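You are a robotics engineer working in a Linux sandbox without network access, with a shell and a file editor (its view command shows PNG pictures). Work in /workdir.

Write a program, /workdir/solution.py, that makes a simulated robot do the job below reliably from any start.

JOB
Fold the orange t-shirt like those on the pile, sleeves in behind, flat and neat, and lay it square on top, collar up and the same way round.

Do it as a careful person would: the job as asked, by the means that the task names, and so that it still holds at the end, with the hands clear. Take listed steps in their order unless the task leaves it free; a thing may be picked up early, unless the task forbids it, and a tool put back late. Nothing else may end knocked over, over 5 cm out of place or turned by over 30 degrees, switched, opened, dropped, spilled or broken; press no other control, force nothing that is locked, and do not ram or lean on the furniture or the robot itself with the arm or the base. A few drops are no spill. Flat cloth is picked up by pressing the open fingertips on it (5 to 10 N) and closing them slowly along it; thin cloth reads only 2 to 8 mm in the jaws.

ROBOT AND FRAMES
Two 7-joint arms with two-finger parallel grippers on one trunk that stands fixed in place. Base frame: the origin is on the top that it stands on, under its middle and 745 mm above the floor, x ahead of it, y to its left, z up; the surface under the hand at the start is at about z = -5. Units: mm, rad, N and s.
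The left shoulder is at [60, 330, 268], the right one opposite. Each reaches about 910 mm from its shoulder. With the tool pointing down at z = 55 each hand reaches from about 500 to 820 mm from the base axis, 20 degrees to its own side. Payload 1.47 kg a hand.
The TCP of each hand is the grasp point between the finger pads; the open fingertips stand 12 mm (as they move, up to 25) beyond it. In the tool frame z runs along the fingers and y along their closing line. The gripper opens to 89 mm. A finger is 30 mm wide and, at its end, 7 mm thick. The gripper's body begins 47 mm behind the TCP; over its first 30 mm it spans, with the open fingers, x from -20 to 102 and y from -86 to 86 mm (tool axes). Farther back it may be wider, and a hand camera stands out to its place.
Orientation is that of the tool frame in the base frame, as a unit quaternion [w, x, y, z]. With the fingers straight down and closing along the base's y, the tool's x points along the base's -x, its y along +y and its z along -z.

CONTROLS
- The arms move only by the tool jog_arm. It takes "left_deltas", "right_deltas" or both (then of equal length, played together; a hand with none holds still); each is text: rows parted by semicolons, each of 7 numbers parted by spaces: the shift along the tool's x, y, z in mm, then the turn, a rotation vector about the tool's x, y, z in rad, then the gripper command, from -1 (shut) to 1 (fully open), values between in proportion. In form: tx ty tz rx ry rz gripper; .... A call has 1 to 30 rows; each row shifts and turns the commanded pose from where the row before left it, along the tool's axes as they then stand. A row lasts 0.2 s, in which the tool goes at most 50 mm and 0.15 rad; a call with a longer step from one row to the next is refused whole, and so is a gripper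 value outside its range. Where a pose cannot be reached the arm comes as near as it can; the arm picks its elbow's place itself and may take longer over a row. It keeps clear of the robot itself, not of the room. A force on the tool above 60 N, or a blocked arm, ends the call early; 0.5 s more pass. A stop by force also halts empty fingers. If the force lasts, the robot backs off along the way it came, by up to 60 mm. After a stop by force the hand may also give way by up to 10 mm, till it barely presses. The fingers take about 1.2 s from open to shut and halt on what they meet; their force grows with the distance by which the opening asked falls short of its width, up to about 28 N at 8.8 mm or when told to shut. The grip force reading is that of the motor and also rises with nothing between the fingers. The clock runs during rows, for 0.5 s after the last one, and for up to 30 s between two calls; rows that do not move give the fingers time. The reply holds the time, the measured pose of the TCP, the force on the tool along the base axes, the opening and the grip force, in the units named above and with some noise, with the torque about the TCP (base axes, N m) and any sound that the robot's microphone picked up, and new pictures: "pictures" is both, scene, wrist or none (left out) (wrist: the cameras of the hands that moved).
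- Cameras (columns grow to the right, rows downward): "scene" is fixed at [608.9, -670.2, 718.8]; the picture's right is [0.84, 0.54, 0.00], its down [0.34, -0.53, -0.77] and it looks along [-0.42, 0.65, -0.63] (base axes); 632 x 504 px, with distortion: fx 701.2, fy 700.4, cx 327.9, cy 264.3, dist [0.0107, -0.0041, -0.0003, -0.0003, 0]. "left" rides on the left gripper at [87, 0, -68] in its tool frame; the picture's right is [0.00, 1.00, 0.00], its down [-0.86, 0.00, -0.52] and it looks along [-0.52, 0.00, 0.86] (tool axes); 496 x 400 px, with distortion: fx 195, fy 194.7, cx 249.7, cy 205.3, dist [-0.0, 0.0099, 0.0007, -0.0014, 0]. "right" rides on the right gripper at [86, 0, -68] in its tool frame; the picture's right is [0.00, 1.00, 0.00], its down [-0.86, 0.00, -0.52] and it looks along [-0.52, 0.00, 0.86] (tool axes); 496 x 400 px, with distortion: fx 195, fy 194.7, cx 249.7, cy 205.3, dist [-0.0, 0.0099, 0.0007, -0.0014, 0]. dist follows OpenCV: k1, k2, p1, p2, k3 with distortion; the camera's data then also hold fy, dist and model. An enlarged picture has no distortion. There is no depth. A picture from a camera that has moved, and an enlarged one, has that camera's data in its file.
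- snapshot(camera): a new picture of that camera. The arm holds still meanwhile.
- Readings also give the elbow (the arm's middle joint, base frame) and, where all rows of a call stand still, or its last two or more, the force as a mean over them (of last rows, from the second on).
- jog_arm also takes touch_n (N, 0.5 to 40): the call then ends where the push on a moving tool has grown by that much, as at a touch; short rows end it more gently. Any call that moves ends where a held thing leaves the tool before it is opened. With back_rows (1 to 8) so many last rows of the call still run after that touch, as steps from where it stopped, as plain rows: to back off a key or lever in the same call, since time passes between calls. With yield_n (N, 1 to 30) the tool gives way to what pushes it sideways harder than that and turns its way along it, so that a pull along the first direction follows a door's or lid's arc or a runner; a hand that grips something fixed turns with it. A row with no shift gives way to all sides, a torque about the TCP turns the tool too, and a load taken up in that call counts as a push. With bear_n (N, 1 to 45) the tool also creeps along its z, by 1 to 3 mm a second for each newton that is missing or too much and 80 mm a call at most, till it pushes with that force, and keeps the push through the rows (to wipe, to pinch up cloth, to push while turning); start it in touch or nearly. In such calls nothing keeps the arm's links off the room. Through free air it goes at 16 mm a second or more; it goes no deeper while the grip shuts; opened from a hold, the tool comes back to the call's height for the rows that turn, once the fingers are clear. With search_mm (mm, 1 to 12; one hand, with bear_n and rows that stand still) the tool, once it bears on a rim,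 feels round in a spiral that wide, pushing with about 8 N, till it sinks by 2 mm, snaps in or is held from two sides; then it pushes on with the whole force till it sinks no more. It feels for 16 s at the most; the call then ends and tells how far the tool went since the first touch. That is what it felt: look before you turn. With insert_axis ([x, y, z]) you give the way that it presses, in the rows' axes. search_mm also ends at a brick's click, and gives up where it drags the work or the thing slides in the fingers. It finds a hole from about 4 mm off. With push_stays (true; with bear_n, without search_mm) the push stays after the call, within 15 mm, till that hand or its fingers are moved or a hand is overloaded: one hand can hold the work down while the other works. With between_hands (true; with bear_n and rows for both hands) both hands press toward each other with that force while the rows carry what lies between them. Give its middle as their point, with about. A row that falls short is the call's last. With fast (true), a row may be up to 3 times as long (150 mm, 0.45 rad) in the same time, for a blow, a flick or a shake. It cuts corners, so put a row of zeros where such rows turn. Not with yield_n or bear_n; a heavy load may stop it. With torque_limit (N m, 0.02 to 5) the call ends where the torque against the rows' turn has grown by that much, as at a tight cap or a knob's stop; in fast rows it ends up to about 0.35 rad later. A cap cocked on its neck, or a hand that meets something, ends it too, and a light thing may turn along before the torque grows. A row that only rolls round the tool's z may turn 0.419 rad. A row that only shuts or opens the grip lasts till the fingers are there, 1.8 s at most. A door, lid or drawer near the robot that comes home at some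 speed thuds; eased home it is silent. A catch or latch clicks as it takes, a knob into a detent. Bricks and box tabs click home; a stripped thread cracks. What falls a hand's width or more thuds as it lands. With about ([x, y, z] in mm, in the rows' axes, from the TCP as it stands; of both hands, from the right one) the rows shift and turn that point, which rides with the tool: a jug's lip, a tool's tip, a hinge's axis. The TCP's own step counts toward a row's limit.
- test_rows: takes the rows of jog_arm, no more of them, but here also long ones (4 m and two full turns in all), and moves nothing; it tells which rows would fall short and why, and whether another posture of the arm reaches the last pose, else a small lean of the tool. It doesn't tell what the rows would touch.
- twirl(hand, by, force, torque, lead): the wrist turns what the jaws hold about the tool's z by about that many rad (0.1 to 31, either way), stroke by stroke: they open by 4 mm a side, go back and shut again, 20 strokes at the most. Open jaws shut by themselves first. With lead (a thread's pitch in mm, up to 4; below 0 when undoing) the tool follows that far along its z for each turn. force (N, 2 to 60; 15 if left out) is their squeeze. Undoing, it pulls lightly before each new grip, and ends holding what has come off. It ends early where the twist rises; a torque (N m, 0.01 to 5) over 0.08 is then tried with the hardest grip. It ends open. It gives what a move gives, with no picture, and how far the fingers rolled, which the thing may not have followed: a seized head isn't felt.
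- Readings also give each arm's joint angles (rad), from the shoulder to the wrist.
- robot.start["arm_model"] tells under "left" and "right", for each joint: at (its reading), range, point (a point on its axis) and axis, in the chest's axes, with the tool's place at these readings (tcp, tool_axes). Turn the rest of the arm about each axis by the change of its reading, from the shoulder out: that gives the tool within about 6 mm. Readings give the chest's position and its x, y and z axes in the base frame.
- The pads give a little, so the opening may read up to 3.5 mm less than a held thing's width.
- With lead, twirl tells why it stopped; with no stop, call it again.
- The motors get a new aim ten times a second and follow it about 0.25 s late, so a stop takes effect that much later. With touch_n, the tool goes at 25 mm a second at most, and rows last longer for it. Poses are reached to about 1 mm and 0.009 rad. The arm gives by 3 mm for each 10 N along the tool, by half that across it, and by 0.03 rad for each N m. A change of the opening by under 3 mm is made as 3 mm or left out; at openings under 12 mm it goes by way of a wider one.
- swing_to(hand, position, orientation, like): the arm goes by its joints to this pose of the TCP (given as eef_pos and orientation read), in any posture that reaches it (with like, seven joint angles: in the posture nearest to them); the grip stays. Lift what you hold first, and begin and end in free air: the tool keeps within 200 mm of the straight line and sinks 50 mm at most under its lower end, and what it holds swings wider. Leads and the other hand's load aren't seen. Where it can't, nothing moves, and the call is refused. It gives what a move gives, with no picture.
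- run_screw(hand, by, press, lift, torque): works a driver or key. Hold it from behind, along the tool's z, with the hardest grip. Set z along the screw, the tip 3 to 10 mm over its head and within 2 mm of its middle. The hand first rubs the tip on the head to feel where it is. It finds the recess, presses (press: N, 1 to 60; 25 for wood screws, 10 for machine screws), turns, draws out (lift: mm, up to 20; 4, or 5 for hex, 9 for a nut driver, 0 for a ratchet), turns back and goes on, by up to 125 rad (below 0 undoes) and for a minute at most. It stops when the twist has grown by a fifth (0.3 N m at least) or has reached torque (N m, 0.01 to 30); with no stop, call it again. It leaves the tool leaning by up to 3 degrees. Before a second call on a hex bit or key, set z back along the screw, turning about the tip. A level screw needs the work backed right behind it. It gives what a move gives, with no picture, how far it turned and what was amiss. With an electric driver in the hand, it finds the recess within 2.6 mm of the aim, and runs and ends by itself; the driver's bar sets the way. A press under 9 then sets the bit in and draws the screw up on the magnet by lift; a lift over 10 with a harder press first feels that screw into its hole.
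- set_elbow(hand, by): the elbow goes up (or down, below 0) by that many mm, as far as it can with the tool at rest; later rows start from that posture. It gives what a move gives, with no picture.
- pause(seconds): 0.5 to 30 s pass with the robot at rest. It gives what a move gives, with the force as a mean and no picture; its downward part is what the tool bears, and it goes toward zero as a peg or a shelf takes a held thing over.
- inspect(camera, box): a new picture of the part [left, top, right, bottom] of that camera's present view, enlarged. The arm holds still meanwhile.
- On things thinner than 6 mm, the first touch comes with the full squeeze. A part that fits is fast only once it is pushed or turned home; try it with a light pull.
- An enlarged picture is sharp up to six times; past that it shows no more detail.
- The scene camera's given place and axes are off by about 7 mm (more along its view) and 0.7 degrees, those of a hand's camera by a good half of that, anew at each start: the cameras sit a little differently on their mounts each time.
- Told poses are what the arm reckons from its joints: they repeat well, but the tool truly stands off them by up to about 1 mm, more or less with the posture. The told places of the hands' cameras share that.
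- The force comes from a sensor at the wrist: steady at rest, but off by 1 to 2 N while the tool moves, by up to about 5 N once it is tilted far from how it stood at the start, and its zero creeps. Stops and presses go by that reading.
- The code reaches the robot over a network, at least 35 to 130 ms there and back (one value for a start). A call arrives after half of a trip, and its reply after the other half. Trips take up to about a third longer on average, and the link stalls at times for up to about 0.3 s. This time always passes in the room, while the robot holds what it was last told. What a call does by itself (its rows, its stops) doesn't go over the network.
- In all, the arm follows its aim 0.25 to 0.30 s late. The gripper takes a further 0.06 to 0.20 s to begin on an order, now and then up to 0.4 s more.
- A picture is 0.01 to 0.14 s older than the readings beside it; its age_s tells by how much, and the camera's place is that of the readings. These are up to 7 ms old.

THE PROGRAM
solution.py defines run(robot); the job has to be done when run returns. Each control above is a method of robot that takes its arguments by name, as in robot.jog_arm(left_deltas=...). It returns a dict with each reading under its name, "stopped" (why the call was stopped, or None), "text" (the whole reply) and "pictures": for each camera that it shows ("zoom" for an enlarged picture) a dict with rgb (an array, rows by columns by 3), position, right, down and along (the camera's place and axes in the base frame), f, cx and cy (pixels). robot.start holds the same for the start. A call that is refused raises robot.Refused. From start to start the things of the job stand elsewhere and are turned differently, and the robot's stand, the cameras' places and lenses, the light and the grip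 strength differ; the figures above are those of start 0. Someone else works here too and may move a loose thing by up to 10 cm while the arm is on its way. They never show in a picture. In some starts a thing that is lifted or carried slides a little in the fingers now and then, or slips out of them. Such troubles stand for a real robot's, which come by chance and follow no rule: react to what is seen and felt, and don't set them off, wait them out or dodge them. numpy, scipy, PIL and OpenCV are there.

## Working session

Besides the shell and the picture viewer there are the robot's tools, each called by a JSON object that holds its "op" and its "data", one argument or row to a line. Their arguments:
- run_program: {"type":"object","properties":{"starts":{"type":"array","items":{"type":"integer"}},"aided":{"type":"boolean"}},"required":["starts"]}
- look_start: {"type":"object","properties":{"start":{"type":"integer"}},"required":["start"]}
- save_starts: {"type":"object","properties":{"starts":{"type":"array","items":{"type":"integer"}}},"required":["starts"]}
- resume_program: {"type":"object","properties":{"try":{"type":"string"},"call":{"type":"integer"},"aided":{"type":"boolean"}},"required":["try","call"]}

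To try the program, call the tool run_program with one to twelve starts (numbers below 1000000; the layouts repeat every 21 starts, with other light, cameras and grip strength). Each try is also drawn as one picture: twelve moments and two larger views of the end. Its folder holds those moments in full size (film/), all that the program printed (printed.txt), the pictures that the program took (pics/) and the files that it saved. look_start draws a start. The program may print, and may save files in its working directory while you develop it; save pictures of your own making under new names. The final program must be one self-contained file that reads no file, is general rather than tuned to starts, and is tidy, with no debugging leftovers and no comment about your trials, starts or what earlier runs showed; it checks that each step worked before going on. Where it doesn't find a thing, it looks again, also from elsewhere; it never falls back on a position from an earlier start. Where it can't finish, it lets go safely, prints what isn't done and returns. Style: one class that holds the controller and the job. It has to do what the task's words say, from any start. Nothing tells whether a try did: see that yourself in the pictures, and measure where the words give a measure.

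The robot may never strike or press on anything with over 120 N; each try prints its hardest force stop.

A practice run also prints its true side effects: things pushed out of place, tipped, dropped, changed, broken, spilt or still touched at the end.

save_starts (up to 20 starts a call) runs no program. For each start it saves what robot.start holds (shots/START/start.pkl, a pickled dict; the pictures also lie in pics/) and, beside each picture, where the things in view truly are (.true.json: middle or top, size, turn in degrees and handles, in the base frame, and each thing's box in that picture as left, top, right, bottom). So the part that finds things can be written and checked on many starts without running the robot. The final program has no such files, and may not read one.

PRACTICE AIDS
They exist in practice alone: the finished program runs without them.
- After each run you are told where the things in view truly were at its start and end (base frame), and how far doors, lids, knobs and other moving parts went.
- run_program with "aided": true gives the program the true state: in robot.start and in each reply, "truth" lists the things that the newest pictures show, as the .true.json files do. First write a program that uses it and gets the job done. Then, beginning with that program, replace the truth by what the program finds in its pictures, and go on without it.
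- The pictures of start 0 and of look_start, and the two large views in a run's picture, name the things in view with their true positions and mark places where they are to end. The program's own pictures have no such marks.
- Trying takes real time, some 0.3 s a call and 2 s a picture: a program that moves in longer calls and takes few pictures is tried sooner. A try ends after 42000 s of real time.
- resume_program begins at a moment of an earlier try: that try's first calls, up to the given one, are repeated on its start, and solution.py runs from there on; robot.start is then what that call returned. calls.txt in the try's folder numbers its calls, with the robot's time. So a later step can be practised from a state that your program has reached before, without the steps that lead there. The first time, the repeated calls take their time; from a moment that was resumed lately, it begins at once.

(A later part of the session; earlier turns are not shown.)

```bash
cd /workdir && sed -n 270,530p src/e_job.py; cat src/z_dev.py; cat dev/exp.py; cat dev/build.sh
```

```text
        except RuntimeError as trouble:
            print(f"Trouble in {step.__name__}: {trouble}.")
            self.let_go()
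            return False

    # ---------------------------------------------------------------- the job

    def get_ready(self):
        """Finds the table, the pile and the shirt, and feels the heights of the first two."""
        shots = self.survey()
        self.read_room(shots)
        self.shirt = self.find_shirt(shots)
        places = mesh(np.arange(200, 600, 25.0), np.arange(-400, 401, 25.0)).reshape(-1, 2)
        free = np.min([self.on_table(places), self.to_things(places), -depth_in(self.shirt, places)], axis=0)
        level = self.touch(places[np.argmax(np.minimum(free, 130) - 0.1 * norm(places - (400, 0)))], 60, -25)
        self.table_z += level
        self.state = [self.read_state(hand) for hand in HANDS]
        self.read_room(shots)
        self.pile_height = self.touch(self.pile[:2], 90, 10)
        self.see_pile()
        self.way_back = [self.pile]

    def slide_pile(self, goal):
        """Pushes the pile to a frame, unless it stands there. Each push goes nearly square to one of its sides."""
        for _ in range(5):
            start, load, stacked = self.pile, to_frame(self.pile, self.shirt), self.on_pile(centroid(self.shirt))
            shift = to_frame(start, goal[:2])
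            length = np.abs(shift).max()
            if length < 20:
                return
            end = np.r_[to_base(start, np.where(np.abs(shift) < length, np.clip(shift, -length / 4, length / 4), shift)),
                        start[2] + np.clip(wrap(goal[2] - start[2]), -length / 500, length / 500)]
            (hand, track), = self.reach_for(self.plan_push(start, end)).items()
            self.move({hand: self.kept_clear(hand, track[1:])}, step=20)
            self.pile = end
            if stacked:
                self.see_shirt(to_base(end, load), self.floor(end) + 10)
                guess = end + np.r_[centroid(self.shirt) - to_base(end, centroid(load)), 0]
                self.pile = fit_points(load, self.shirt, guess)
            else:
                self.see_pile()
        raise RuntimeError("the pile does not slide to where it should stand")

    def slide_aside(self, berth):
        """Slides the pile to another frame, and notes from where, to slide it back in the end."""
        if norm(berth - self.pile) > 1:
            self.way_back.append(self.pile)
            self.slide_pile(berth)

    def make_room(self):
        """Slides the pile along if it leaves too little room for folding, or if a hand can't reach it."""
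        def crowding(frames):
            room = outside_box(to_frame(berths[:, None, None], to_base(frames[:, None], needed)), self.pile_half)
            return costs[:, None] + cramp(room - 20).sum(2)

        needed = np.vstack([along_outline(SHIRT, 45), SHIRT * (0.5, 0.3) + (100, 0), mesh([-45], [-90, 0, 90])[0]])
        berths, costs = self.berths()
        bare_table = self.with_pile(self.pile + (1e4, 0, 0))
        _, site = bare_table.folding_site(lay_by_hem, lambda frames: crowding(frames).min(0))
        self.slide_aside(berths[crowding(site[None]).argmin()])

    def lies_as(self, folds):
        """Whether the shirt, as last seen, lies as it should after so many folds. If so, its frame is kept."""
        shape = self.shape(folds)
        body = shape[np.abs(shape[:, 1]) < HEM[1] + 3]
        guess = self.frame + np.r_[centroid(self.shirt) - to_base(self.frame, centroid(shape)), 0]
        frame = fit_points(body[self.on_table(to_base(guess, body)) > 15], self.shirt, guess)
        body = to_base(frame, body)
        missing = -depth_in(self.shirt, body[self.on_table(body) > 5]).min()
        surplus = -depth_in(shape, to_frame(frame, self.shirt[::2])).min()
        if missing > 32 or surplus > (28, 65, 65, 26)[folds] or self.on_table(body).min() < -40 or self.face_up != (folds == 3):
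            return False
        self.frame = frame
        return True

    def best_tip(self):
        """The place and the inward heading of the shirt's most jutting tip that a hand gets at."""
        middle, tips = centroid(self.shirt), self.shirt[corners_of(self.shirt, 0.1)]
        inward = heading(middle - tips)
        spots = tips + np.where(self.to_pile(tips) < 15, 45, 12)[:, None] * toward(inward)
        plans = self.assign([self.footed(np.array(pinch(*grip, 28))[:, None]) for grip in zip(spots, inward)], 2.5)
        best = np.argmax(norm(tips - middle) - [cramp(plan[1] + 15) for plan in plans])
        return spots[best], inward[best]

    def trail_out(self, site):
        """Draws the heap out by a tip. Returns its two ends, the one that was held first."""
        (spot, inward), ends = self.best_tip(), np.array([(440, 0), (10, 0)])
        tests = [self.trial(lambda frame: hang_by_ends(to_base(frame, ends), site), 2.0),
                 self.trial(partial(trail, spot, inward), 2.5)]
        footprint = np.array([(-20, 0), (40, 100), (300, 70), (480, 0), (300, -70), (40, -100)])
        _, lane = self.site(footprint, [ends], tests, site[2] + QUARTER)
        self.move(self.take_hold(trail(spot, inward, lane), 2.5))
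        self.see_shirt(to_base(lane, box((250, 140)) + (230, 0)))
        held = outermost(self.shirt, toward(lane[2]))
        return [held, self.shirt[np.argmax(norm(self.shirt - held))]]

    def free_hem(self, onward):
        """Hangs the shirt by two tips, and by others in turn, till they are the sleeves and the hem falls free."""
        tips, footprint = np.array([(320, 225), (320, -225)]), np.array([(0, 180), (300, 200), (300, -200), (0, -180)])
        arrival = self.trial(lambda frame: hang_by_ends(to_base(frame, tips), frame), 2.0)
        _, site = self.staging_site(footprint, tips, arrival, onward)
        self.frame, ends = site, self.trail_out(site)
        for exchanged in (1, 0, 1, 0):
            spots = np.array([end + 10 * unit(self.shirt[norm(self.shirt - end) < 40].mean(0) - end) for end in ends])
            arrival = self.trial(partial(hang_by_ends, spots), 2.5)
            if arrival([site])[0] > 20:
                self.frame = site = self.staging_site(footprint, tips, arrival, onward, [site])[1]
            self.move(self.take_hold(hang_by_ends(spots, site), 2.5))
            self.see_shirt(to_base(site, [(-10, 200), (360, 260), (360, -260), (-10, -200)]))
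            if find_hem(self.shirt, site[2]):
                self.face_up = True
                return
            ends = [outermost(self.shirt, toward(site[2] + 1.1 * side)) for side in (1, -1)]
            ends[exchanged] = outermost(self.shirt, -toward(site[2]))
        raise RuntimeError("the hem does not come free")

    def turn_over(self, hem, onward, onward_cost):
        """Lifts the shirt by its hem, shakes the sleeves down and lays it out: face down if it can, else face up."""
        cost, flip = np.inf, True
        if self.face_up:
            cost, site = self.folding_site(partial(hang_by_hem, *hem, flip=True), self.departure, [onward])
        if cost > onward_cost + 50:
            arrival = self.trial(partial(hang_by_hem, *hem, flip=not self.face_up), 1.0)
            detour, stage = self.staging_site(SHIRT, CORNERS + (LENGTH + 50, 0), arrival, onward)
            if cost > onward_cost + detour + 20:
                site, flip = stage, not self.face_up
        tracks = self.take_hold(hang_by_hem(*hem, site, flip), 1.0)
        self.frame = site
        self.move({hand: track[:-7] for hand, track in tracks.items()})
        self.move({hand: [track[-8] - way((0, 0), 70, 0), track[-8]] * 3 for hand, track in tracks.items()},
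                  step=130, turn=0.38, fast=True)
        self.move({hand: track[-7:] for hand, track in tracks.items()})
        self.see_shirt(to_base(site, SHIRT))

    def spread(self):
        """Brings the shirt to lie flat on its face."""
        cost, onward = self.folding_site(lay_by_hem, self.departure)
        self.see_shirt(self.shirt, 8)
        failures = 0
        for _ in range(8):
            hem = self.frame is not None and failures < 2 and find_hem(self.shirt, self.frame[2])
            if self.attempt(self.turn_over, hem, onward, cost) if hem else self.attempt(self.free_hem, onward):
                failures = 0
                if hem and self.lies_as(0):
                    return
            else:
                failures += 1
                self.see_shirt(self.shirt, 8)
        raise RuntimeError("the shirt does not come to lie flat on its face")

    def fold_once(self, job):
        self.move(self.take_hold(job, 0.8), step=35)

    def fold(self):
        """Folds both sides in, tucks in what sticks out, and then folds the collar half over the hem half."""
        folds = tucks = 0
        for _ in range(10):
            outline, side = to_frame(self.frame, self.shirt), SIDES[folds - 1]
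            tip = outline[np.argmax(np.abs(outline[:, 1]))] if folds == 2 else outermost(outline, (0, side))
            if tucks < 2 * folds and abs(tip[1]) > self.crease() + 14:
                job, goal, tucks = placed(self.frame, tuck(tip, np.sign(tip[1]) * self.crease())), folds, tucks + 1
            else:
                job, goal = self.next_fold(folds, outline, self.frame), folds + 1
            goal = goal if self.attempt(self.fold_once, job) else folds
            self.see_shirt(to_base(self.frame, self.shape(goal)), (4, 8, 8, 14)[goal])
            if self.lies_as(folds + 1):
                folds += 1
            elif not self.lies_as(folds):
                break
            if folds == 3:
                return
        raise RuntimeError("a fold did not come out neatly")

    def packet(self):
        """The frame of the folded shirt, heading toward its collar. It must be square, and of the pile's size."""
        packet, half = fit_box(self.shirt, self.frame[2] + np.pi)
        outline = to_frame(packet, self.shirt)
        oversize = np.ptp(outline, axis=0) - np.ptp(self.pile_shape, axis=0) - 4
        jut, lack = outside_box(outline, half).max(), -depth_in(outline, self.pile_shape).min()
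        if not self.face_up or np.abs(oversize).max() > 21 or jut > 15 or lack > 22:
            raise RuntimeError("the folded shirt is out of shape")
        self.frame[2] = packet[2] - np.pi
        return packet

    def shift(self, plan):
        """Scoops the folded shirt up, moves it as planned, and leaves once the fingers have opened."""
        tracks = {hand: self.kept_clear(hand, track, 0.41) for hand, track in self.reach_for(plan).items()}
        self.move({hand: [*subdivide(track[1:4], 4), track[4]] for hand, track in tracks.items()})
        if not all(map(self.holds, tracks)):
            raise RuntimeError("the fingers did not catch the folded shirt")
        self.move({hand: track[5:-3] for hand, track in tracks.items()}, step=32)
        self.command(self.robot.pause, seconds=0.5)
        self.move({hand: track[-3:] for hand, track in tracks.items()}, step=25)

    def pat(self):
        """Pats the folded shirt flat on the pile."""
        (hand, track), = self.reach_for(self.assign([placed(self.pile, pats(self.pile_height))], 1.0)[0]).items()
        self.move({hand: self.kept_clear(hand, track)}, step=20)

    def see_packet(self, frame):
        """Looks at the folded shirt, which should lie in a frame, and at what shows of the pile under it."""
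        cells, warmth = self.see_shirt(to_base(frame, box(self.pile_half + 10)), self.floor(frame) + 10)
        rim = outline_of(cells, (warmth > 0.45) | (warmth < -0.3))
        bare = to_frame(self.pile, rim[depth_in(self.shirt, rim) < -8])
        if self.floor(centroid(self.shirt)) != self.floor(frame):
            self.see_shirt(self.shirt, self.floor(centroid(self.shirt)) + 10)
        elif self.floor(frame) and len(bare) > 30:
            back = fit_points(bare, self.pile_shape, np.zeros(3))
            self.pile = np.r_[to_base(self.pile, to_frame(back, np.zeros(2))), self.pile[2] - back[2]]

    def stack(self):
        """Lays the folded shirt on the pile and pats it flat, and lays it anew while it doesn't lie square."""
        packet = self.packet()
        self.see_pile()
        if self.landing_cost(self.pile) > 35:
            berths, costs = self.berths()
            self.attempt(self.slide_aside, berths[costs.argmin()])
        for patience in range(6):
            outline = to_frame(packet, self.shirt)
            plan, goal = self.best_carry(packet, outline), self.pile
            if (plan[1] < 0 or plan[0] > 50 * (1 + patience)) and not self.on_pile(packet[:2]):
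                cost, detour, stop = self.best_drag(packet, outline)
                if cost < plan[0] or plan[1] < -8:
                    plan, goal = detour, stop
            if self.attempt(self.shift, plan):
                packet, self.frame[2] = goal, goal[2] + np.pi
            self.see_packet(packet)
            if self.on_pile(centroid(self.shirt)) and self.attempt(self.pat):
                self.see_packet(self.pile)
            packet, outline = self.packet(), to_frame(self.pile, self.shirt)
            off = np.abs([extreme(outline, 0) - extreme(self.pile_shape, 0) for extreme in (np.min, np.max)]).max()
            if off < 22 and abs(wrap(packet[2] - self.pile[2])) < 0.15:
                return
        raise RuntimeError("the folded shirt does not come to lie square on the pile")

    def fold_and_stack(self):
        self.spread()
        self.fold()
        self.stack()

    def do_job(self):
        if not any(self.attempt(self.get_ready) for _ in range(3)):
            print("Not done: the shirt and the pile could not both be found, so nothing is folded.")
            return
        self.attempt(self.make_room)
        stacked = any(self.attempt(self.fold_and_stack) for _ in range(ROUNDS))
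        for frame in reversed(self.way_back):
            any(self.attempt(self.slide_pile, frame) for _ in range(2))
        if norm(self.pile[:2] - self.way_back[0][:2]) > 45:
            print("Not done: the pile is not back in its place.")
        if stacked:
            print("The orange shirt lies folded on the pile.")
        else:
            print("Not done: the orange shirt does not lie neatly folded on the pile.")


import pickle, os, sys, time, glob, traceback, json
class Tap:
    """counts and logs calls"""
    def __init__(s, robot):
        s.r = robot; s.start = robot.start; s.Refused = robot.Refused; s.n = 0; s.last = robot.start; s.t0 = time.time()
        s.out = open("log.txt", "w")
    def log(s, m): print(f"#{s.n} [{time.time()-s.t0:.0f}s t={s.last.get('t')}] {m}", file=s.out, flush=True)
    def __getattr__(s, name):
        def call(**kw):
            who = "<".join(f.name for f in traceback.extract_stack()[-2:-9:-1] if f.name not in ("command", "logged", "attempt"))[:40]
            s.n += 1
            try: r = getattr(s.r, name)(**kw)
            except s.Refused as e: s.log(f"REFUSED {name} {e}"); raise
            s.last = r
            if "left_joint angles" in r:
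                f = lambda v: " ".join(f"{x:.0f}" for x in v)
                sh = [x[x.find("("):] for x in r["text"].split("\n") if "out of reach" in x]
                s.log(f"  {who} {'STOP '+r['stopped'] if r['stopped'] else ''} " + " | ".join(f"{f(r[h+'_eef_pos'])} o={r[h+'_opening']} F={f(r[h+'_contact_force'])} q={' '.join(f'{x:.1f}' for x in r[h+'_joint angles'])}" for h in NAMES) + (f" SHORT {sh}" if sh else ""))
            return r
        return call
def tstr(r):
    for t in r.get("truth", []):
        if t["name"].startswith("orange"):
            return f"own={np.array(t['own_corners']).astype(int).tolist()} neck={np.array(t['neck']).astype(int).tolist()} open={t['lies_open']} top={t['top_z']}"
class Dev(ShirtFolder):
    k = 0
    def look(s, places, height=4.0, *a, **kw):
        out = super().look(places, height, *a, **kw); r = s.robot.last
        name = next(f.name for f in traceback.extract_stack()[-2::-1] if f.name not in ("see_shirt", "look"))
        s.k += 1; hand = min(HANDS, key=lambda h: norm(s.read_pose(h)[0] - r["pictures"]["zoom"]["position"]))
        pickle.dump(dict(pic=r["pictures"]["zoom"], truth=r.get("truth"), hand=hand, places=places, height=height, n=s.robot.n, t=r.get("t"),
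                         state={k: v for k, v in s.__dict__.items() if k not in ("robot", "lens")}), open(f"{s.k:02d}_{name}.pkl", "wb"))
        s.robot.log(f"LOOK {s.k:02d}_{name} z={s.table_z:.1f} {tstr(r)}")
        return out
    def reach_for(s, plan):
        s.robot.log(f"HOLD room={plan[1]:.0f} cost={plan[0]:.0f} " + " ".join(f"{h}:{np.round(v[0,:2]).tolist()} yaw={v[0,3]:.1f} tilt={norm(v[0,4:6]):.2f},{norm(v[-1,4:6]):.2f} j3={v[0,7]:.1f}" for h, v in plan[2].items()))
        return super().reach_for(plan)
    def site(s, *a):
        t0 = time.time(); out = super().site(*a); s.lastsite = out[1]
        s.robot.log(f"SITE {sys._getframe(1).f_code.co_name} cost={out[0]:.0f} {out[1].round(2)} {time.time()-t0:.0f}s"); return out
    def slide_pile(s, goal):
        s.robot.log(f"SLIDE {s.pile.round(2)} to {goal.round(2)}")
        try: super().slide_pile(goal)
        finally: s.robot.log(f"SLID {(s.pile - goal).round(2)}")
    def packet(s):
        p, h = fit_box(s.shirt, s.frame[2] + np.pi); q, o, ps = to_frame(p, s.shirt), to_frame(s.pile, s.shirt), s.pile_shape
        s.robot.log(f"PACKET {to_frame(s.pile, p[:2]).round()} {wrap(p[2] - s.pile[2]):.2f} over {(np.ptp(q, axis=0) - np.ptp(ps, axis=0)).round()} jut {outside_box(q, h).max():.0f} lack {-depth_in(q, ps).min():.0f} edges {np.r_[o.max(0) - ps.max(0), o.min(0) - ps.min(0)].round()}")
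        return super().packet()
    def swing(s, hand, w):
        t = s.robot.last.get("t"); ok = super().swing(hand, w); d = np.abs(s.read(hand, "joint angles") - s.posture(hand, w)).max()
        if ok and d > 0.1: s.robot.log(f"POSTURE off by {d:.2f} wanted {s.posture(hand, w).round(1)}")
        return ok
    def command(s, control, **kw):
        try: super().command(control, **kw)
        finally:
            B = [s.body(h, s.read(h, "joint angles"), s.state[h][6]) for h in HANDS]; r = [B[0][1], B[1][1], room_between(B[0][0], B[1][0])]
            if min(r) < 0: s.robot.log(f"TIGHT {np.round(r)}")
    def lies_as(s, folds):
        L = {}
        def prof(frame, event, arg):
            if event == "return" and frame.f_code.co_name == "lies_as": L.update(frame.f_locals)
        sys.setprofile(prof)
        try: ok = super().lies_as(folds)
        finally: sys.setprofile(None)
        s.robot.log(f"LIES {folds} {ok} miss={L['missing']:.0f} sur={L['surplus']:.0f} up={s.face_up} {L['frame'].round(2)}")
        return ok
    def attempt(s, step, *a):
        def logged(*a):
            try: step(*a)
            except RuntimeError as e: s.robot.log(f"TROUBLE {step.__name__}: {e}"); raise
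        logged.__name__ = step.__name__
        if time.time() - s.robot.t0 > LIMIT: raise TimeoutError("dev limit")
        return super().attempt(logged, *a)
LIMIT = 4200
def run(robot):
    tap = Tap(robot); n = int(os.getcwd().split("start")[-1])
    try:
        if robot.start["t"] == 0: s = Exp(tap); s.vary(n); s.do_job()
        else:
            d = pickle.load(open(glob.glob(f"/workdir/runs/{RESUME[n]}*.pkl")[0], "rb"))
            s = Exp.__new__(Exp); s.__dict__.update(d["state"]); s.robot = tap; tap.n = d["n"]
            s.lens = [pickle.load(open("/workdir/shots/0/start.pkl", "rb"))["pictures"][h] for h in NAMES]
            s.resumed(n)
    except Exception as e:
        tap.log("FAILED " + traceback.format_exc()); print("failed:", repr(e)[:150])
RESUME = {}; ROUNDS = 2; LIMIT = 7000
class Exp(Dev):
    def vary(s, n): pass
#!/bin/bash
cd /workdir; cat src/[a-y]_*.py src/z_dev.py dev/exp.py > solution.py; python3 -m py_compile solution.py; rm -rf __pycache__
```

```bash
cd /workdir && cut -c1-260 runs/077_start249/log.txt | grep -nE "TROUBLE|LIES|SITE|HOLD|TIGHT|SLID|PACKET|REFUSED|POSTURE|STOP|SHORT|LOOK" | cut -c1-230 | head -90
```

```text
8:#8 [40s t=25.2]   move<touch<get_ready STOP stopped in row 25 (right hand): the force on the tool changed by as much as was asked; the commanded pose now lies on the row's line, as far along as the tool got 388 469 470 o=88.8 F=
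12:#11 [60s t=33.1] POSTURE off by 0.10 wanted [ 0.4 -0.1  0.   1.2 -0.   2.   0.7]
14:#12 [63s t=35.8] POSTURE off by 0.16 wanted [ 1.3 -0.   0.   2.3  0.   0.9 -0.3]
16:#14 [68s t=41.1]   move<touch<get_ready STOP stopped in row 18 (left hand): the force on the tool changed by as much as was asked; the commanded pose now lies on the row's line, as far along as the tool got 179 -84 56 o=0.0 F=0
20:#18 [80s t=None] LOOK 01_see_pile z=-10.3 own=[[311, 272, -8], [258, 312, -8], [224, 337, -4], [381, 229, -9]] neck=[248, 377, -8] open=0.24 top=63.0
21:#18 [341s t=None] SITE folding_site cost=375 [419.1  433.03   4.64] 117s
22:#18 [476s t=None] SITE folding_site cost=274 [180.66 216.98   6.08] 135s
24:#20 [503s t=None] LOOK 02_spread z=-10.3 own=[[311, 272, -8], [258, 312, -8], [224, 337, -4], [381, 229, -9]] neck=[248, 377, -8] open=0.24 top=63.0
25:#20 [578s t=None] SITE staging_site cost=33 [595.47 192.9    2.81] 75s
26:#20 [585s t=None] SITE trail_out cost=4 [480.   210.     4.71] 6s
27:#20 [585s t=None] HOLD room=31 cost=0 0:[403.0, 219.0] yaw=-0.4 tilt=0.00,0.00 j3=0.0
36:#28 [1006s t=130.7] POSTURE off by 0.12 wanted [ 0.8 -0.   0.   1.3 -0.1  1.7  0.8]
38:#30 [1009s t=None] LOOK 03_trail_out z=-10.3 own=[[500, -42, -8], [370, 112, -8], [423, 139, -9], [469, -215, -8]] neck=[478, -3, 18] open=0.34 top=42.0
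39:#30 [1009s t=None] HOLD room=21 cost=1 1:[470.0, -244.0] yaw=1.7 tilt=0.05,0.05 j3=0.0 0:[415.0, 150.0] yaw=1.7 tilt=0.00,0.00 j3=0.0
42:#32 [1014s t=139.4] POSTURE off by 0.13 wanted [ 0.2  0.   0.   2.4 -0.1  0.8 -1.4]
51:#41 [1608s t=None] LOOK 04_free_hem z=-10.3 own=[[515, 23, -4], [634, 294, -8], [393, 468, -9], [278, 111, 14]] neck=[379, 308, 24] open=0.7 top=39.0
52:#41 [1652s t=None] SITE folding_site cost=275 [184.43 205.38   6.04] 44s
53:#41 [1654s t=None] HOLD room=7 cost=19 1:[522.0, 39.0] yaw=1.1 tilt=0.04,0.50 j3=-0.1 0:[635.0, 284.0] yaw=-2.0 tilt=0.03,0.45 j3=-0.6
65:#53 [1938s t=None] LOOK 05_turn_over z=-10.3 own=[[163, 58, -2], [229, 344, 3], [573, 362, 2], [487, -39, 14]] neck=[609, 114, -5] open=0.93 top=21.0
66:#53 [1938s t=None] LIES 0 True miss=20 sur=9 up=False [190.7  218.38   6.05]
67:#53 [1939s t=None] HOLD room=18 cost=8 1:[241.0, 347.0] yaw=-0.2 tilt=0.05,0.38 j3=0.3 0:[562.0, 369.0] yaw=-0.3 tilt=0.02,0.50 j3=-0.3
76:#61 [2022s t=263.7] POSTURE off by 0.10 wanted [ 0.4 -0.1  0.   1.2 -0.   2.   1.5]
79:#64 [2025s t=None] LOOK 06_fold z=-10.3 own=[[161, 55, -3], [213, 244, 0], [499, 77, 3], [484, -41, 14]] neck=[605, 102, -8] open=0.71 top=27.0
80:#64 [2025s t=None] LIES 1 True miss=11 sur=7 up=False [189.47 217.43   6.03]
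81:#64 [2025s t=None] HOLD room=18 cost=7 0:[175.0, 56.0] yaw=-0.3 tilt=0.00,0.53 j3=1.3 1:[478.0, -56.0] yaw=-0.3 tilt=0.01,0.51 j3=-0.0
88:#71 [2139s t=280.4]   move<fold_once  179 72 18 o=2.8 F=0 -0 1 q=-0.2 -1.1 1.6 2.8 1.4 1.1 -0.1 | 480 -42 21 o=4.0 F=0 0 2 q=0.6 0.5 -0.0 2.1 0.0 0.6 0.8 SHORT ["(row 1: the arm would meet the robot's body; short by 3.0 mm and 
89:#71 [2139s t=280.4] TROUBLE fold_once: a move fell short
96:#78 [2185s t=None] LOOK 07_fold z=-10.3 own=[[157, 62, 1], [213, 244, 0], [499, 77, 3], [490, -28, 7]] neck=[605, 102, -8] open=0.71 top=27.0
97:#78 [2185s t=None] LIES 2 False miss=10 sur=101 up=False [189.36 215.95   6.03]
98:#78 [2186s t=None] LIES 1 True miss=11 sur=7 up=False [188.97 216.68   6.03]
99:#78 [2186s t=None] HOLD room=20 cost=6 0:[173.0, 60.0] yaw=-0.2 tilt=0.01,0.54 j3=1.3 1:[478.0, -47.0] yaw=-0.3 tilt=0.00,0.52 j3=-0.4
105:#84 [2265s t=302.4]   move<fold_once STOP stopped in row 1 (left hand): the arm was blocked (arm near the robot's body); the commanded pose is now the measured one 177 73 18 o=2.8 F=-0 0 2 q=-0.2 -1.0 1.6 2.8 1.4 1.1 0.0 | 483
106:#84 [2265s t=302.4] TROUBLE fold_once: stopped in row 1 (left hand): the arm was blocked (arm near the robot's body); the commanded pose is now the measured one
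107:#85 [2283s t=303.4]   move<try_move<let_go STOP stopped in row 1 (left hand): the arm was blocked (arm near the robot's body); the commanded pose is now the measured one 177 73 18 o=2.8 F=0 0 1 q=-0.2 -1.1 1.6 2.8 1.4 1.1 -0.0
113:#91 [2320s t=None] LOOK 08_fold z=-10.3 own=[[155, 61, 3], [213, 244, 0], [499, 77, 3], [495, -9, 5]] neck=[605, 102, -8] open=0.7 top=27.0
114:#91 [2320s t=None] LIES 2 False miss=10 sur=87 up=False [189.25 215.66   6.03]
115:#91 [2320s t=None] LIES 1 True miss=14 sur=8 up=False [188.72 216.06   6.03]
116:#91 [2321s t=None] HOLD room=20 cost=6 0:[173.0, 58.0] yaw=-0.3 tilt=0.01,0.56 j3=1.2 1:[491.0, -30.0] yaw=-0.3 tilt=0.01,0.54 j3=-0.2
122:#97 [2375s t=324.6]   move<fold_once  176 70 18 o=2.8 F=0 0 2 q=-0.2 -1.2 1.6 2.8 1.5 1.2 -0.1 | 494 -16 20 o=3.6 F=-0 -0 2 q=0.8 0.5 -0.2 2.0 0.1 0.7 0.8 SHORT ["(row 1: the arm would meet the robot's body; short by 5.0 mm an
123:#97 [2375s t=324.6] TROUBLE fold_once: a move fell short
124:#98 [2399s t=325.7]   move<try_move<let_go STOP stopped in row 1 (left hand): the arm was blocked (arm near the robot's body); the commanded pose is now the measured one 176 71 18 o=2.8 F=0 0 1 q=-0.2 -1.3 1.6 2.8 1.5 1.3 -0.1
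126:#100 [2439s t=328.1]   move<try_move<let_go STOP stopped in row 1 (left hand): the arm was blocked (arm near the robot's body); the commanded pose is now the measured one 176 71 18 o=39.6 F=0 -0 0 q=-0.2 -1.3 1.6 2.8 1.5 1.3 -
131:#105 [2461s t=None] LOOK 09_fold z=-10.3 own=[[154, 62, 1], [213, 244, 0], [499, 77, 3], [498, 9, 4]] neck=[605, 102, -8] open=0.68 top=27.0
132:#105 [2461s t=None] LIES 2 False miss=10 sur=76 up=False [189.78 215.66   6.03]
133:#105 [2461s t=None] LIES 1 True miss=25 sur=8 up=False [189.23 216.14   6.03]
134:#105 [2462s t=None] HOLD room=20 cost=6 0:[173.0, 58.0] yaw=-0.2 tilt=0.00,0.55 j3=1.3 1:[495.0, -12.0] yaw=-0.2 tilt=0.00,0.51 j3=-0.0
140:#111 [2531s t=348.6]   move<fold_once STOP stopped in row 2 (left hand): the arm was blocked (arm near the robot's body); the commanded pose is now the measured one 177 72 18 o=2.4 F=0 0 2 q=-0.2 -1.1 1.6 2.8 1.4 1.1 -0.0 | 50
141:#111 [2531s t=348.6] TROUBLE fold_once: stopped in row 2 (left hand): the arm was blocked (arm near the robot's body); the commanded pose is now the measured one
148:#118 [2583s t=None] LOOK 10_fold z=-10.3 own=[[155, 63, 4], [213, 244, 0], [498, 77, 3], [502, 24, 4]] neck=[605, 102, -8] open=0.67 top=27.0
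149:#118 [2583s t=None] LIES 2 False miss=9 sur=77 up=False [189.07 215.87   6.03]
150:#118 [2583s t=None] LIES 1 False miss=36 sur=7 up=False [189.46 216.11   6.03]
151:#118 [2583s t=None] TROUBLE fold_and_stack: a fold did not come out neatly
154:#120 [2608s t=361.0] SITE folding_site cost=259 [186.12 200.55   6.1 ] 24s
156:#122 [2626s t=None] LOOK 11_spread z=-10.3 own=[[155, 63, 4], [213, 244, 0], [498, 77, 3], [502, 24, 4]] neck=[605, 102, -8] open=0.67 top=27.0
157:#122 [2644s t=None] SITE staging_site cost=36 [565.01 192.64   2.88] 18s
158:#122 [2646s t=None] SITE trail_out cost=5 [360.   270.     4.91] 2s
159:#122 [2646s t=None] HOLD room=35 cost=0 0:[611.0, 145.0] yaw=-3.1 tilt=0.00,0.00 j3=0.0
162:#124 [2662s t=410.2] POSTURE off by 0.11 wanted [ 0.4 -0.1  0.   1.2 -0.   2.   0.9]
172:#134 [2944s t=None] LOOK 12_trail_out z=-10.3 own=[[317, 59, -7], [362, 182, -8], [510, 5, -9], [360, 55, -5]] neck=[440, -148, -8] open=0.37 top=48.0
173:#134 [2945s t=None] HOLD room=20 cost=2 1:[448.0, -176.0] yaw=2.0 tilt=0.03,0.03 j3=0.1 0:[275.0, 181.0] yaw=-1.2 tilt=0.05,0.05 j3=0.0
176:#136 [2951s t=448.3] POSTURE off by 0.26 wanted [ 0.2 -0.   0.1  2.4  0.   0.7 -1.6]
185:#145 [3461s t=None] LOOK 13_free_hem z=-10.3 own=[[369, 433, -8], [394, 436, 20], [418, 96, 6], [510, 140, -2]] neck=[257, 75, -7] open=0.51 top=36.0
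186:#145 [3462s t=None] HOLD room=31 cost=2 1:[220.0, 82.0] yaw=0.2 tilt=0.03,0.03 j3=0.0 0:[505.0, 149.0] yaw=-2.9 tilt=0.13,0.13 j3=-0.1
197:#156 [3812s t=None] LOOK 14_free_hem z=-10.3 own=[[561, 358, -7], [443, 116, -8], [329, 143, -9], [320, 412, 4]] neck=[282, 156, 12] open=0.63 top=29.0
198:#156 [3843s t=None] SITE folding_site cost=259 [194.03 207.32   6.09] 31s
199:#156 [3844s t=None] HOLD room=7 cost=21 1:[518.0, 62.0] yaw=1.5 tilt=0.02,0.52 j3=-0.2 0:[569.0, 341.0] yaw=1.4 tilt=0.05,0.45 j3=-0.7
211:#168 [4197s t=None] LOOK 15_turn_over z=-10.3 own=[[254, 357, 7], [271, 73, 5], [405, 19, 7], [512, 361, -7]] neck=[509, 98, -8] open=0.76 top=22.0
212:#168 [4197s t=None] LIES 0 False miss=106 sur=8 up=True [110.52 237.46   5.97]
213:#168 [4227s t=None] SITE folding_site cost=284 [508.02 -72.85   2.09] 30s
214:#168 [4228s t=None] HOLD room=3 cost=25 0:[216.0, 343.0] yaw=-1.7 tilt=0.07,0.52 j3=-0.6 1:[171.0, 74.0] yaw=1.4 tilt=0.03,0.48 j3=0.2
218:#171 [4255s t=621.5] POSTURE off by 0.32 wanted [ 1.1 -0.   0.2  2.4  0.   0.7 -0.1]
226:#178 [4655s t=649.4] POSTURE off by 0.12 wanted [ 0.3 -0.1  0.   1.4  0.3  1.9 -1.7]
228:#179 [4656s t=651.5] POSTURE off by 0.13 wanted [ 0.4 -0.1  0.   1.2 -0.   2.   0. ]
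230:#181 [4659s t=None] LOOK 16_turn_over z=-10.3 own=[[624, 14, -8], [362, -60, -8], [257, 69, -8], [524, 296, -5]] neck=[278, 199, -8] open=0.78 top=23.0
231:#181 [4659s t=None] LIES 0 False miss=82 sur=12 up=False [ 550.21 -124.18    2.2 ]
232:#181 [4677s t=None] SITE staging_site cost=76 [584.38 304.31   3.53] 18s
233:#181 [4678s t=None] HOLD room=15 cost=16 0:[387.0, -135.0] yaw=0.7 tilt=0.11,0.38 j3=0.1 1:[624.0, 11.0] yaw=3.6 tilt=0.01,0.34 j3=0.7
247:#195 [5121s t=None] LOOK 17_turn_over z=-10.3 own=[[619, 159, 4], [457, 381, 5], [301, 353, 2], [397, 6, -5]] neck=[257, 232, -8] open=0.77 top=21.0
248:#195 [5121s t=None] LIES 0 False miss=100 sur=9 up=True [668.99 322.82   3.39]
249:#195 [5154s t=None] SITE folding_site cost=269 [186.12 200.55   6.1 ] 32s
250:#195 [5155s t=None] HOLD room=6 cost=22 1:[640.0, 174.0] yaw=2.0 tilt=0.03,0.51 j3=0.5 0:[533.0, 432.0] yaw=2.0 tilt=0.04,0.47 j3=0.6
260:#204 [5437s t=779.9] POSTURE off by 0.15 wanted [ 0.4 -0.1  0.   1.2 -0.   2.  -0.1]
263:#207 [5441s t=None] LOOK 18_turn_over z=-10.3 own=[[203, 52, -8], [285, 313, -8], [439, 333, -9], [459, -13, -8]] neck=[555, 225, -8] open=0.78 top=32.0
264:#207 [5442s t=None] LIES 0 False miss=79 sur=31 up=False [135.07 212.92   6.22]
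265:#207 [5464s t=None] SITE staging_site cost=84 [552.32 213.     2.53] 22s
266:#207 [5467s t=None] HOLD room=8 cost=29 0:[222.0, 337.0] yaw=-1.7 tilt=0.04,0.26 j3=-1.0 1:[178.0, 78.0] yaw=1.4 tilt=0.07,0.52 j3=0.2
271:#211 [5493s t=818.5] POSTURE off by 0.45 wanted [ 1.1 -0.   0.2  2.4  0.   0.7 -0.2]
280:#220 [5912s t=None] LOOK 19_turn_over z=-10.3 own=[[423, 110, 2], [547, 366, 0], [453, 509, 0], [231, 270, -9]] neck=[319, 480, -8] open=0.74 top=27.0
281:#220 [5912s t=None] LIES 0 False miss=94 sur=6 up=True [596.92 166.49   2.33]
282:#220 [5943s t=None] SITE folding_site cost=266 [192.81 210.63   6.03] 31s
```

```bash
cd /workdir && cut -c1-260 runs/077_start250/log.txt | grep -nE "TROUBLE|LIES|SITE|HOLD|TIGHT|SLID|PACKET|REFUSED|POSTURE|STOP|SHORT|LOOK" | cut -c1-200 | head -70
```

```text
7:#6 [30s t=17.6] POSTURE off by 0.25 wanted [ 0.4 -0.   0.   1.2 -0.   2.   1.6]
10:#9 [39s t=27.2]   move<touch<get_ready STOP stopped in row 23 (right hand): the force on the tool changed by as much as was asked; the commanded pose now lies on the row's line, as far along as the
16:#15 [66s t=45.3]   move<touch<get_ready STOP stopped in row 19 (left hand): the force on the tool changed by as much as was asked; the commanded pose now lies on the row's line, as far along as the
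20:#19 [75s t=None] LOOK 01_see_pile z=-5.2 own=[[204, -173, -3], [236, -232, -3], [256, -269, 1], [159, -104, -3]] neck=[217, -295, -3] open=0.24 top=69.0
21:#19 [316s t=None] SITE folding_site cost=332 [ 326.34 -393.38    1.75] 106s
22:#19 [316s t=None] SLIDE [287.76 159.46   3.61] to [376.91 204.75   3.61]
23:#19 [316s t=None] HOLD room=21 cost=1 0:[145.0, 87.0] yaw=0.5 tilt=0.38,0.38 j3=0.0
29:#25 [363s t=None] LOOK 02_see_pile z=-5.2 own=[[204, -173, -3], [236, -232, -3], [256, -269, 1], [159, -104, -3]] neck=[217, -295, -3] open=0.24 top=69.0
30:#25 [363s t=None] SLID [5.41 7.6  0.05]
31:#25 [483s t=None] SITE folding_site cost=390 [ 98.85 -30.75   5.79] 120s
34:#28 [507s t=None] LOOK 03_spread z=-5.2 own=[[204, -173, -3], [236, -232, -3], [256, -269, 1], [159, -104, -3]] neck=[217, -295, -3] open=0.24 top=69.0
35:#28 [581s t=None] SITE staging_site cost=81 [ 452.43 -317.4     3.09] 74s
36:#28 [620s t=None] SITE trail_out cost=17 [181.82  21.18   5.23] 40s
37:#28 [621s t=None] HOLD room=24 cost=0 0:[140.0, -86.0] yaw=-0.9 tilt=0.00,0.00 j3=0.0
41:#31 [644s t=159.1] POSTURE off by 0.10 wanted [ 1.4  0.   0.   2.4 -0.   0.8  0.5]
48:#38 [1075s t=None] LOOK 04_trail_out z=-5.2 own=[[317, -158, -3], [168, -162, -3], [194, -78, -3], [386, -361, 0]] neck=[312, -156, 4] open=0.32 top=45.0
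49:#38 [1077s t=None] HOLD room=22 cost=10 1:[393.0, -383.0] yaw=-0.9 tilt=0.34,0.34 j3=-0.5 0:[169.0, -57.0] yaw=-0.9 tilt=0.05,0.05 j3=-0.3
52:#40 [1083s t=191.9] POSTURE off by 0.15 wanted [ 0.3  0.  -0.5  2.3  0.1  1.1  0.6]
54:#41 [1086s t=194.8] POSTURE off by 0.15 wanted [ 1.6 -0.  -0.3  2.4  0.   0.8  0.3]
62:#49 [1595s t=None] LOOK 05_free_hem z=-5.2 own=[[404, -494, 6], [458, -197, -1], [195, -129, -3], [151, -478, 5]] neck=[244, -276, 10] open=0.68 top=30.0
63:#49 [1632s t=None] SITE folding_site cost=445 [ 91.67 -54.56   5.84] 37s
64:#49 [1663s t=None] SITE staging_site cost=182 [372.44  65.89   4.43] 31s
65:#49 [1667s t=None] HOLD room=3 cost=42 1:[405.0, -476.0] yaw=1.4 tilt=0.02,0.45 j3=0.0 0:[450.0, -208.0] yaw=-1.6 tilt=0.05,0.42 j3=-0.7
77:#61 [1996s t=None] LOOK 06_turn_over z=-5.2 own=[[28, -195, 2], [148, 82, 4], [483, 40, 7], [322, -318, 28]] neck=[483, -212, -2] open=0.96 top=35.0
78:#61 [1996s t=None] LIES 0 True miss=13 sur=9 up=False [ 83.79 -46.19   5.89]
79:#61 [1996s t=None] HOLD room=16 cost=12 0:[157.0, 80.0] yaw=-0.4 tilt=0.07,0.57 j3=0.1 1:[474.0, 48.0] yaw=-0.4 tilt=0.02,0.57 j3=1.3
87:#68 [2148s t=316.0] TROUBLE fold_and_stack: there is no free way for the arms
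90:#70 [2175s t=318.7] SITE folding_site cost=405 [ 325.93 -383.06    1.78] 24s
93:#72 [2192s t=346.8] POSTURE off by 0.30 wanted [-1.2 -0.9  1.   1.9  0.7  1.8  0. ]
96:#75 [2196s t=None] LOOK 07_spread z=-5.2 own=[[26, -206, 0], [96, -35, 11], [364, -233, 9], [318, -324, 27]] neck=[477, -217, -2] open=0.72 top=35.0
97:#75 [2226s t=None] SITE staging_site cost=90 [348.46  39.42   4.38] 30s
98:#75 [2244s t=None] SITE trail_out cost=44 [ 88.69 -17.31   5.57] 18s
99:#75 [2245s t=None] HOLD room=23 cost=2 0:[116.0, 14.0] yaw=-0.7 tilt=0.12,0.12 j3=-0.2
109:#85 [2494s t=None] LOOK 08_trail_out z=-5.2 own=[[325, -222, -3], [403, -281, 13], [170, -199, -2], [138, -39, -3]] neck=[170, -86, -2] open=0.38 top=37.0
110:#85 [2521s t=None] SITE staging_site cost=78 [282.06  46.74   4.44] 26s
111:#85 [2522s t=None] HOLD room=16 cost=12 0:[423.0, -308.0] yaw=-3.9 tilt=0.08,0.08 j3=0.3 1:[120.0, -25.0] yaw=-0.8 tilt=0.17,0.17 j3=1.2
114:#87 [2540s t=440.0] POSTURE off by 0.12 wanted [ 0.1 -0.9  1.2  2.7  1.1  1.2  1.2]
118:#91 [2839s t=460.0]   move<free_hem  418 -196 92 o=2.0 F=-0 1 -0 q=0.8 0.7 0.3 1.5 -0.3 1.0 -2.2 | 43 -84 108 o=4.5 F=-0 0 -0 q=0.6 -1.1 1.0 2.9 1.1 1.3 1.0 SHORT ["(row 28: the arm would meet the
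119:#91 [2839s t=460.0] TROUBLE free_hem: a move fell short
127:#99 [3154s t=None] LOOK 09_spread z=-5.2 own=[[313, -185, 1], [416, -281, 19], [376, -139, -3], [129, -25, 9]] neck=[132, -92, -3] open=0.31 top=48.0
128:#99 [3172s t=None] SITE staging_site cost=78 [283.48  55.88   4.54] 18s
129:#99 [3186s t=None] SITE trail_out cost=37 [  34.22 -132.61    6.04] 14s
130:#99 [3186s t=None] HOLD room=14 cost=6 1:[119.0, -19.0] yaw=2.2 tilt=0.06,0.06 j3=-0.0
139:#108 [3604s t=None] LOOK 10_trail_out z=-5.2 own=[[215, -187, -1], [154, -248, -3], [163, -178, -3], [469, -264, 7]] neck=[249, -173, -3] open=0.32 top=43.0
140:#108 [3626s t=None] SITE staging_site cost=128 [323.3   46.2    4.51] 20s
141:#108 [3628s t=None] HOLD room=1 cost=49 0:[466.0, -270.0] yaw=-0.2 tilt=0.05,0.05 j3=0.5 1:[72.0, -233.0] yaw=2.0 tilt=0.20,0.20 j3=1.2
144:#110 [3650s t=571.5] POSTURE off by 0.31 wanted [ 0.2 -1.   1.2  2.7  0.8  1.4 -1.5]
153:#119 [4126s t=None] LOOK 11_free_hem z=-5.2 own=[[316, -71, -3], [86, -171, -2], [130, 12, -1], [453, -304, 7]] neck=[374, -69, -2] open=0.56 top=25.0
154:#119 [4148s t=None] SITE staging_site cost=64 [364.35  24.69   4.11] 20s
155:#119 [4149s t=None] HOLD room=20 cost=2 1:[462.0, -295.0] yaw=-0.9 tilt=0.03,0.03 j3=-0.6 0:[240.0, -6.0] yaw=-0.9 tilt=0.03,0.03 j3=0.1
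166:#130 [4412s t=None] LOOK 12_free_hem z=-5.2 own=[[517, -105, -2], [272, 48, -2], [38, -28, -3], [348, -323, 4]] neck=[188, -127, 4] open=0.73 top=31.0
167:#130 [4434s t=None] SITE staging_site cost=98 [316.9   44.54   4.47] 19s
168:#130 [4436s t=None] HOLD room=5 cost=26 0:[402.0, -4.0] yaw=0.2 tilt=0.07,0.07 j3=-0.4 1:[33.0, -72.0] yaw=-0.4 tilt=0.16,0.16 j3=-0.8
173:#134 [4752s t=692.9] TIGHT [ 43.  -3. 175.]
180:#141 [5095s t=None] LOOK 13_free_hem z=-5.2 own=[[522, -227, -34], [411, -146, 2], [64, -163, 2], [363, -6, -3]] neck=[134, -43, -2] open=0.66 top=30.0
181:#141 [5119s t=None] SITE staging_site cost=72 [330.81  82.19   4.28] 23s
182:#141 [5120s t=None] HOLD room=19 cost=3 1:[463.0, -282.0] yaw=1.8 tilt=0.06,0.06 j3=-0.4 0:[378.0, 21.0] yaw=-1.3 tilt=0.00,0.00 j3=-0.1
191:#149 [5353s t=773.1] POSTURE off by 0.23 wanted [ 0.4 -0.   0.   1.2 -0.   2.   1.1]
194:#152 [5358s t=None] LOOK 14_free_hem z=-5.2 own=[[360, -166, 1], [441, -78, 3], [273, -25, -3], [75, -109, 22]] neck=[144, 88, -2] open=0.64 top=61.0
195:#152 [5384s t=None] SITE folding_site cost=415 [ 322.92 -397.18    1.72] 27s
196:#152 [5387s t=None] HOLD room=1 cost=41 0:[431.0, -59.0] yaw=-0.6 tilt=0.09,0.20 j3=0.4 1:[189.0, 123.0] yaw=-0.6 tilt=0.02,0.48 j3=-0.3
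208:#164 [5864s t=None] LOOK 15_turn_over z=-5.2 own=[[418, -189, -3], [486, -359, 1], [171, -213, 12], [172, -159, -2]] neck=[146, -378, -2] open=0.58 top=41.0
209:#164 [5864s t=None] LIES 0 False miss=172 sur=24 up=False [ 314.33 -531.54    1.59]
210:#164 [5883s t=None] SITE staging_site cost=87 [293.08  30.15   4.44] 19s
211:#164 [5898s t=None] SITE trail_out cost=42 [ 73.24 -84.32   5.66] 15s
212:#164 [5898s t=None] HOLD room=18 cost=5 1:[173.0, -415.0] yaw=-2.2 tilt=0.08,0.08 j3=-1.0
221:#173 [6449s t=None] LOOK 16_trail_out z=-5.2 own=[[123, -176, -2], [73, -202, 13], [331, -302, -3], [228, -178, -1]] neck=[409, -326, -2] open=0.36 top=47.0
222:#173 [6470s t=None] SITE staging_site cost=82 [305.88  51.05   4.45] 20s
223:#173 [6471s t=None] HOLD room=6 cost=20 0:[443.0, -359.0] yaw=-0.4 tilt=0.06,0.06 j3=0.3 1:[76.0, -204.0] yaw=-0.5 tilt=0.11,0.11 j3=-0.7
226:#175 [6492s t=942.1] POSTURE off by 0.10 wanted [ 2.3 -1.2 -0.7  3.  -0.6  1.6  2.7]
```

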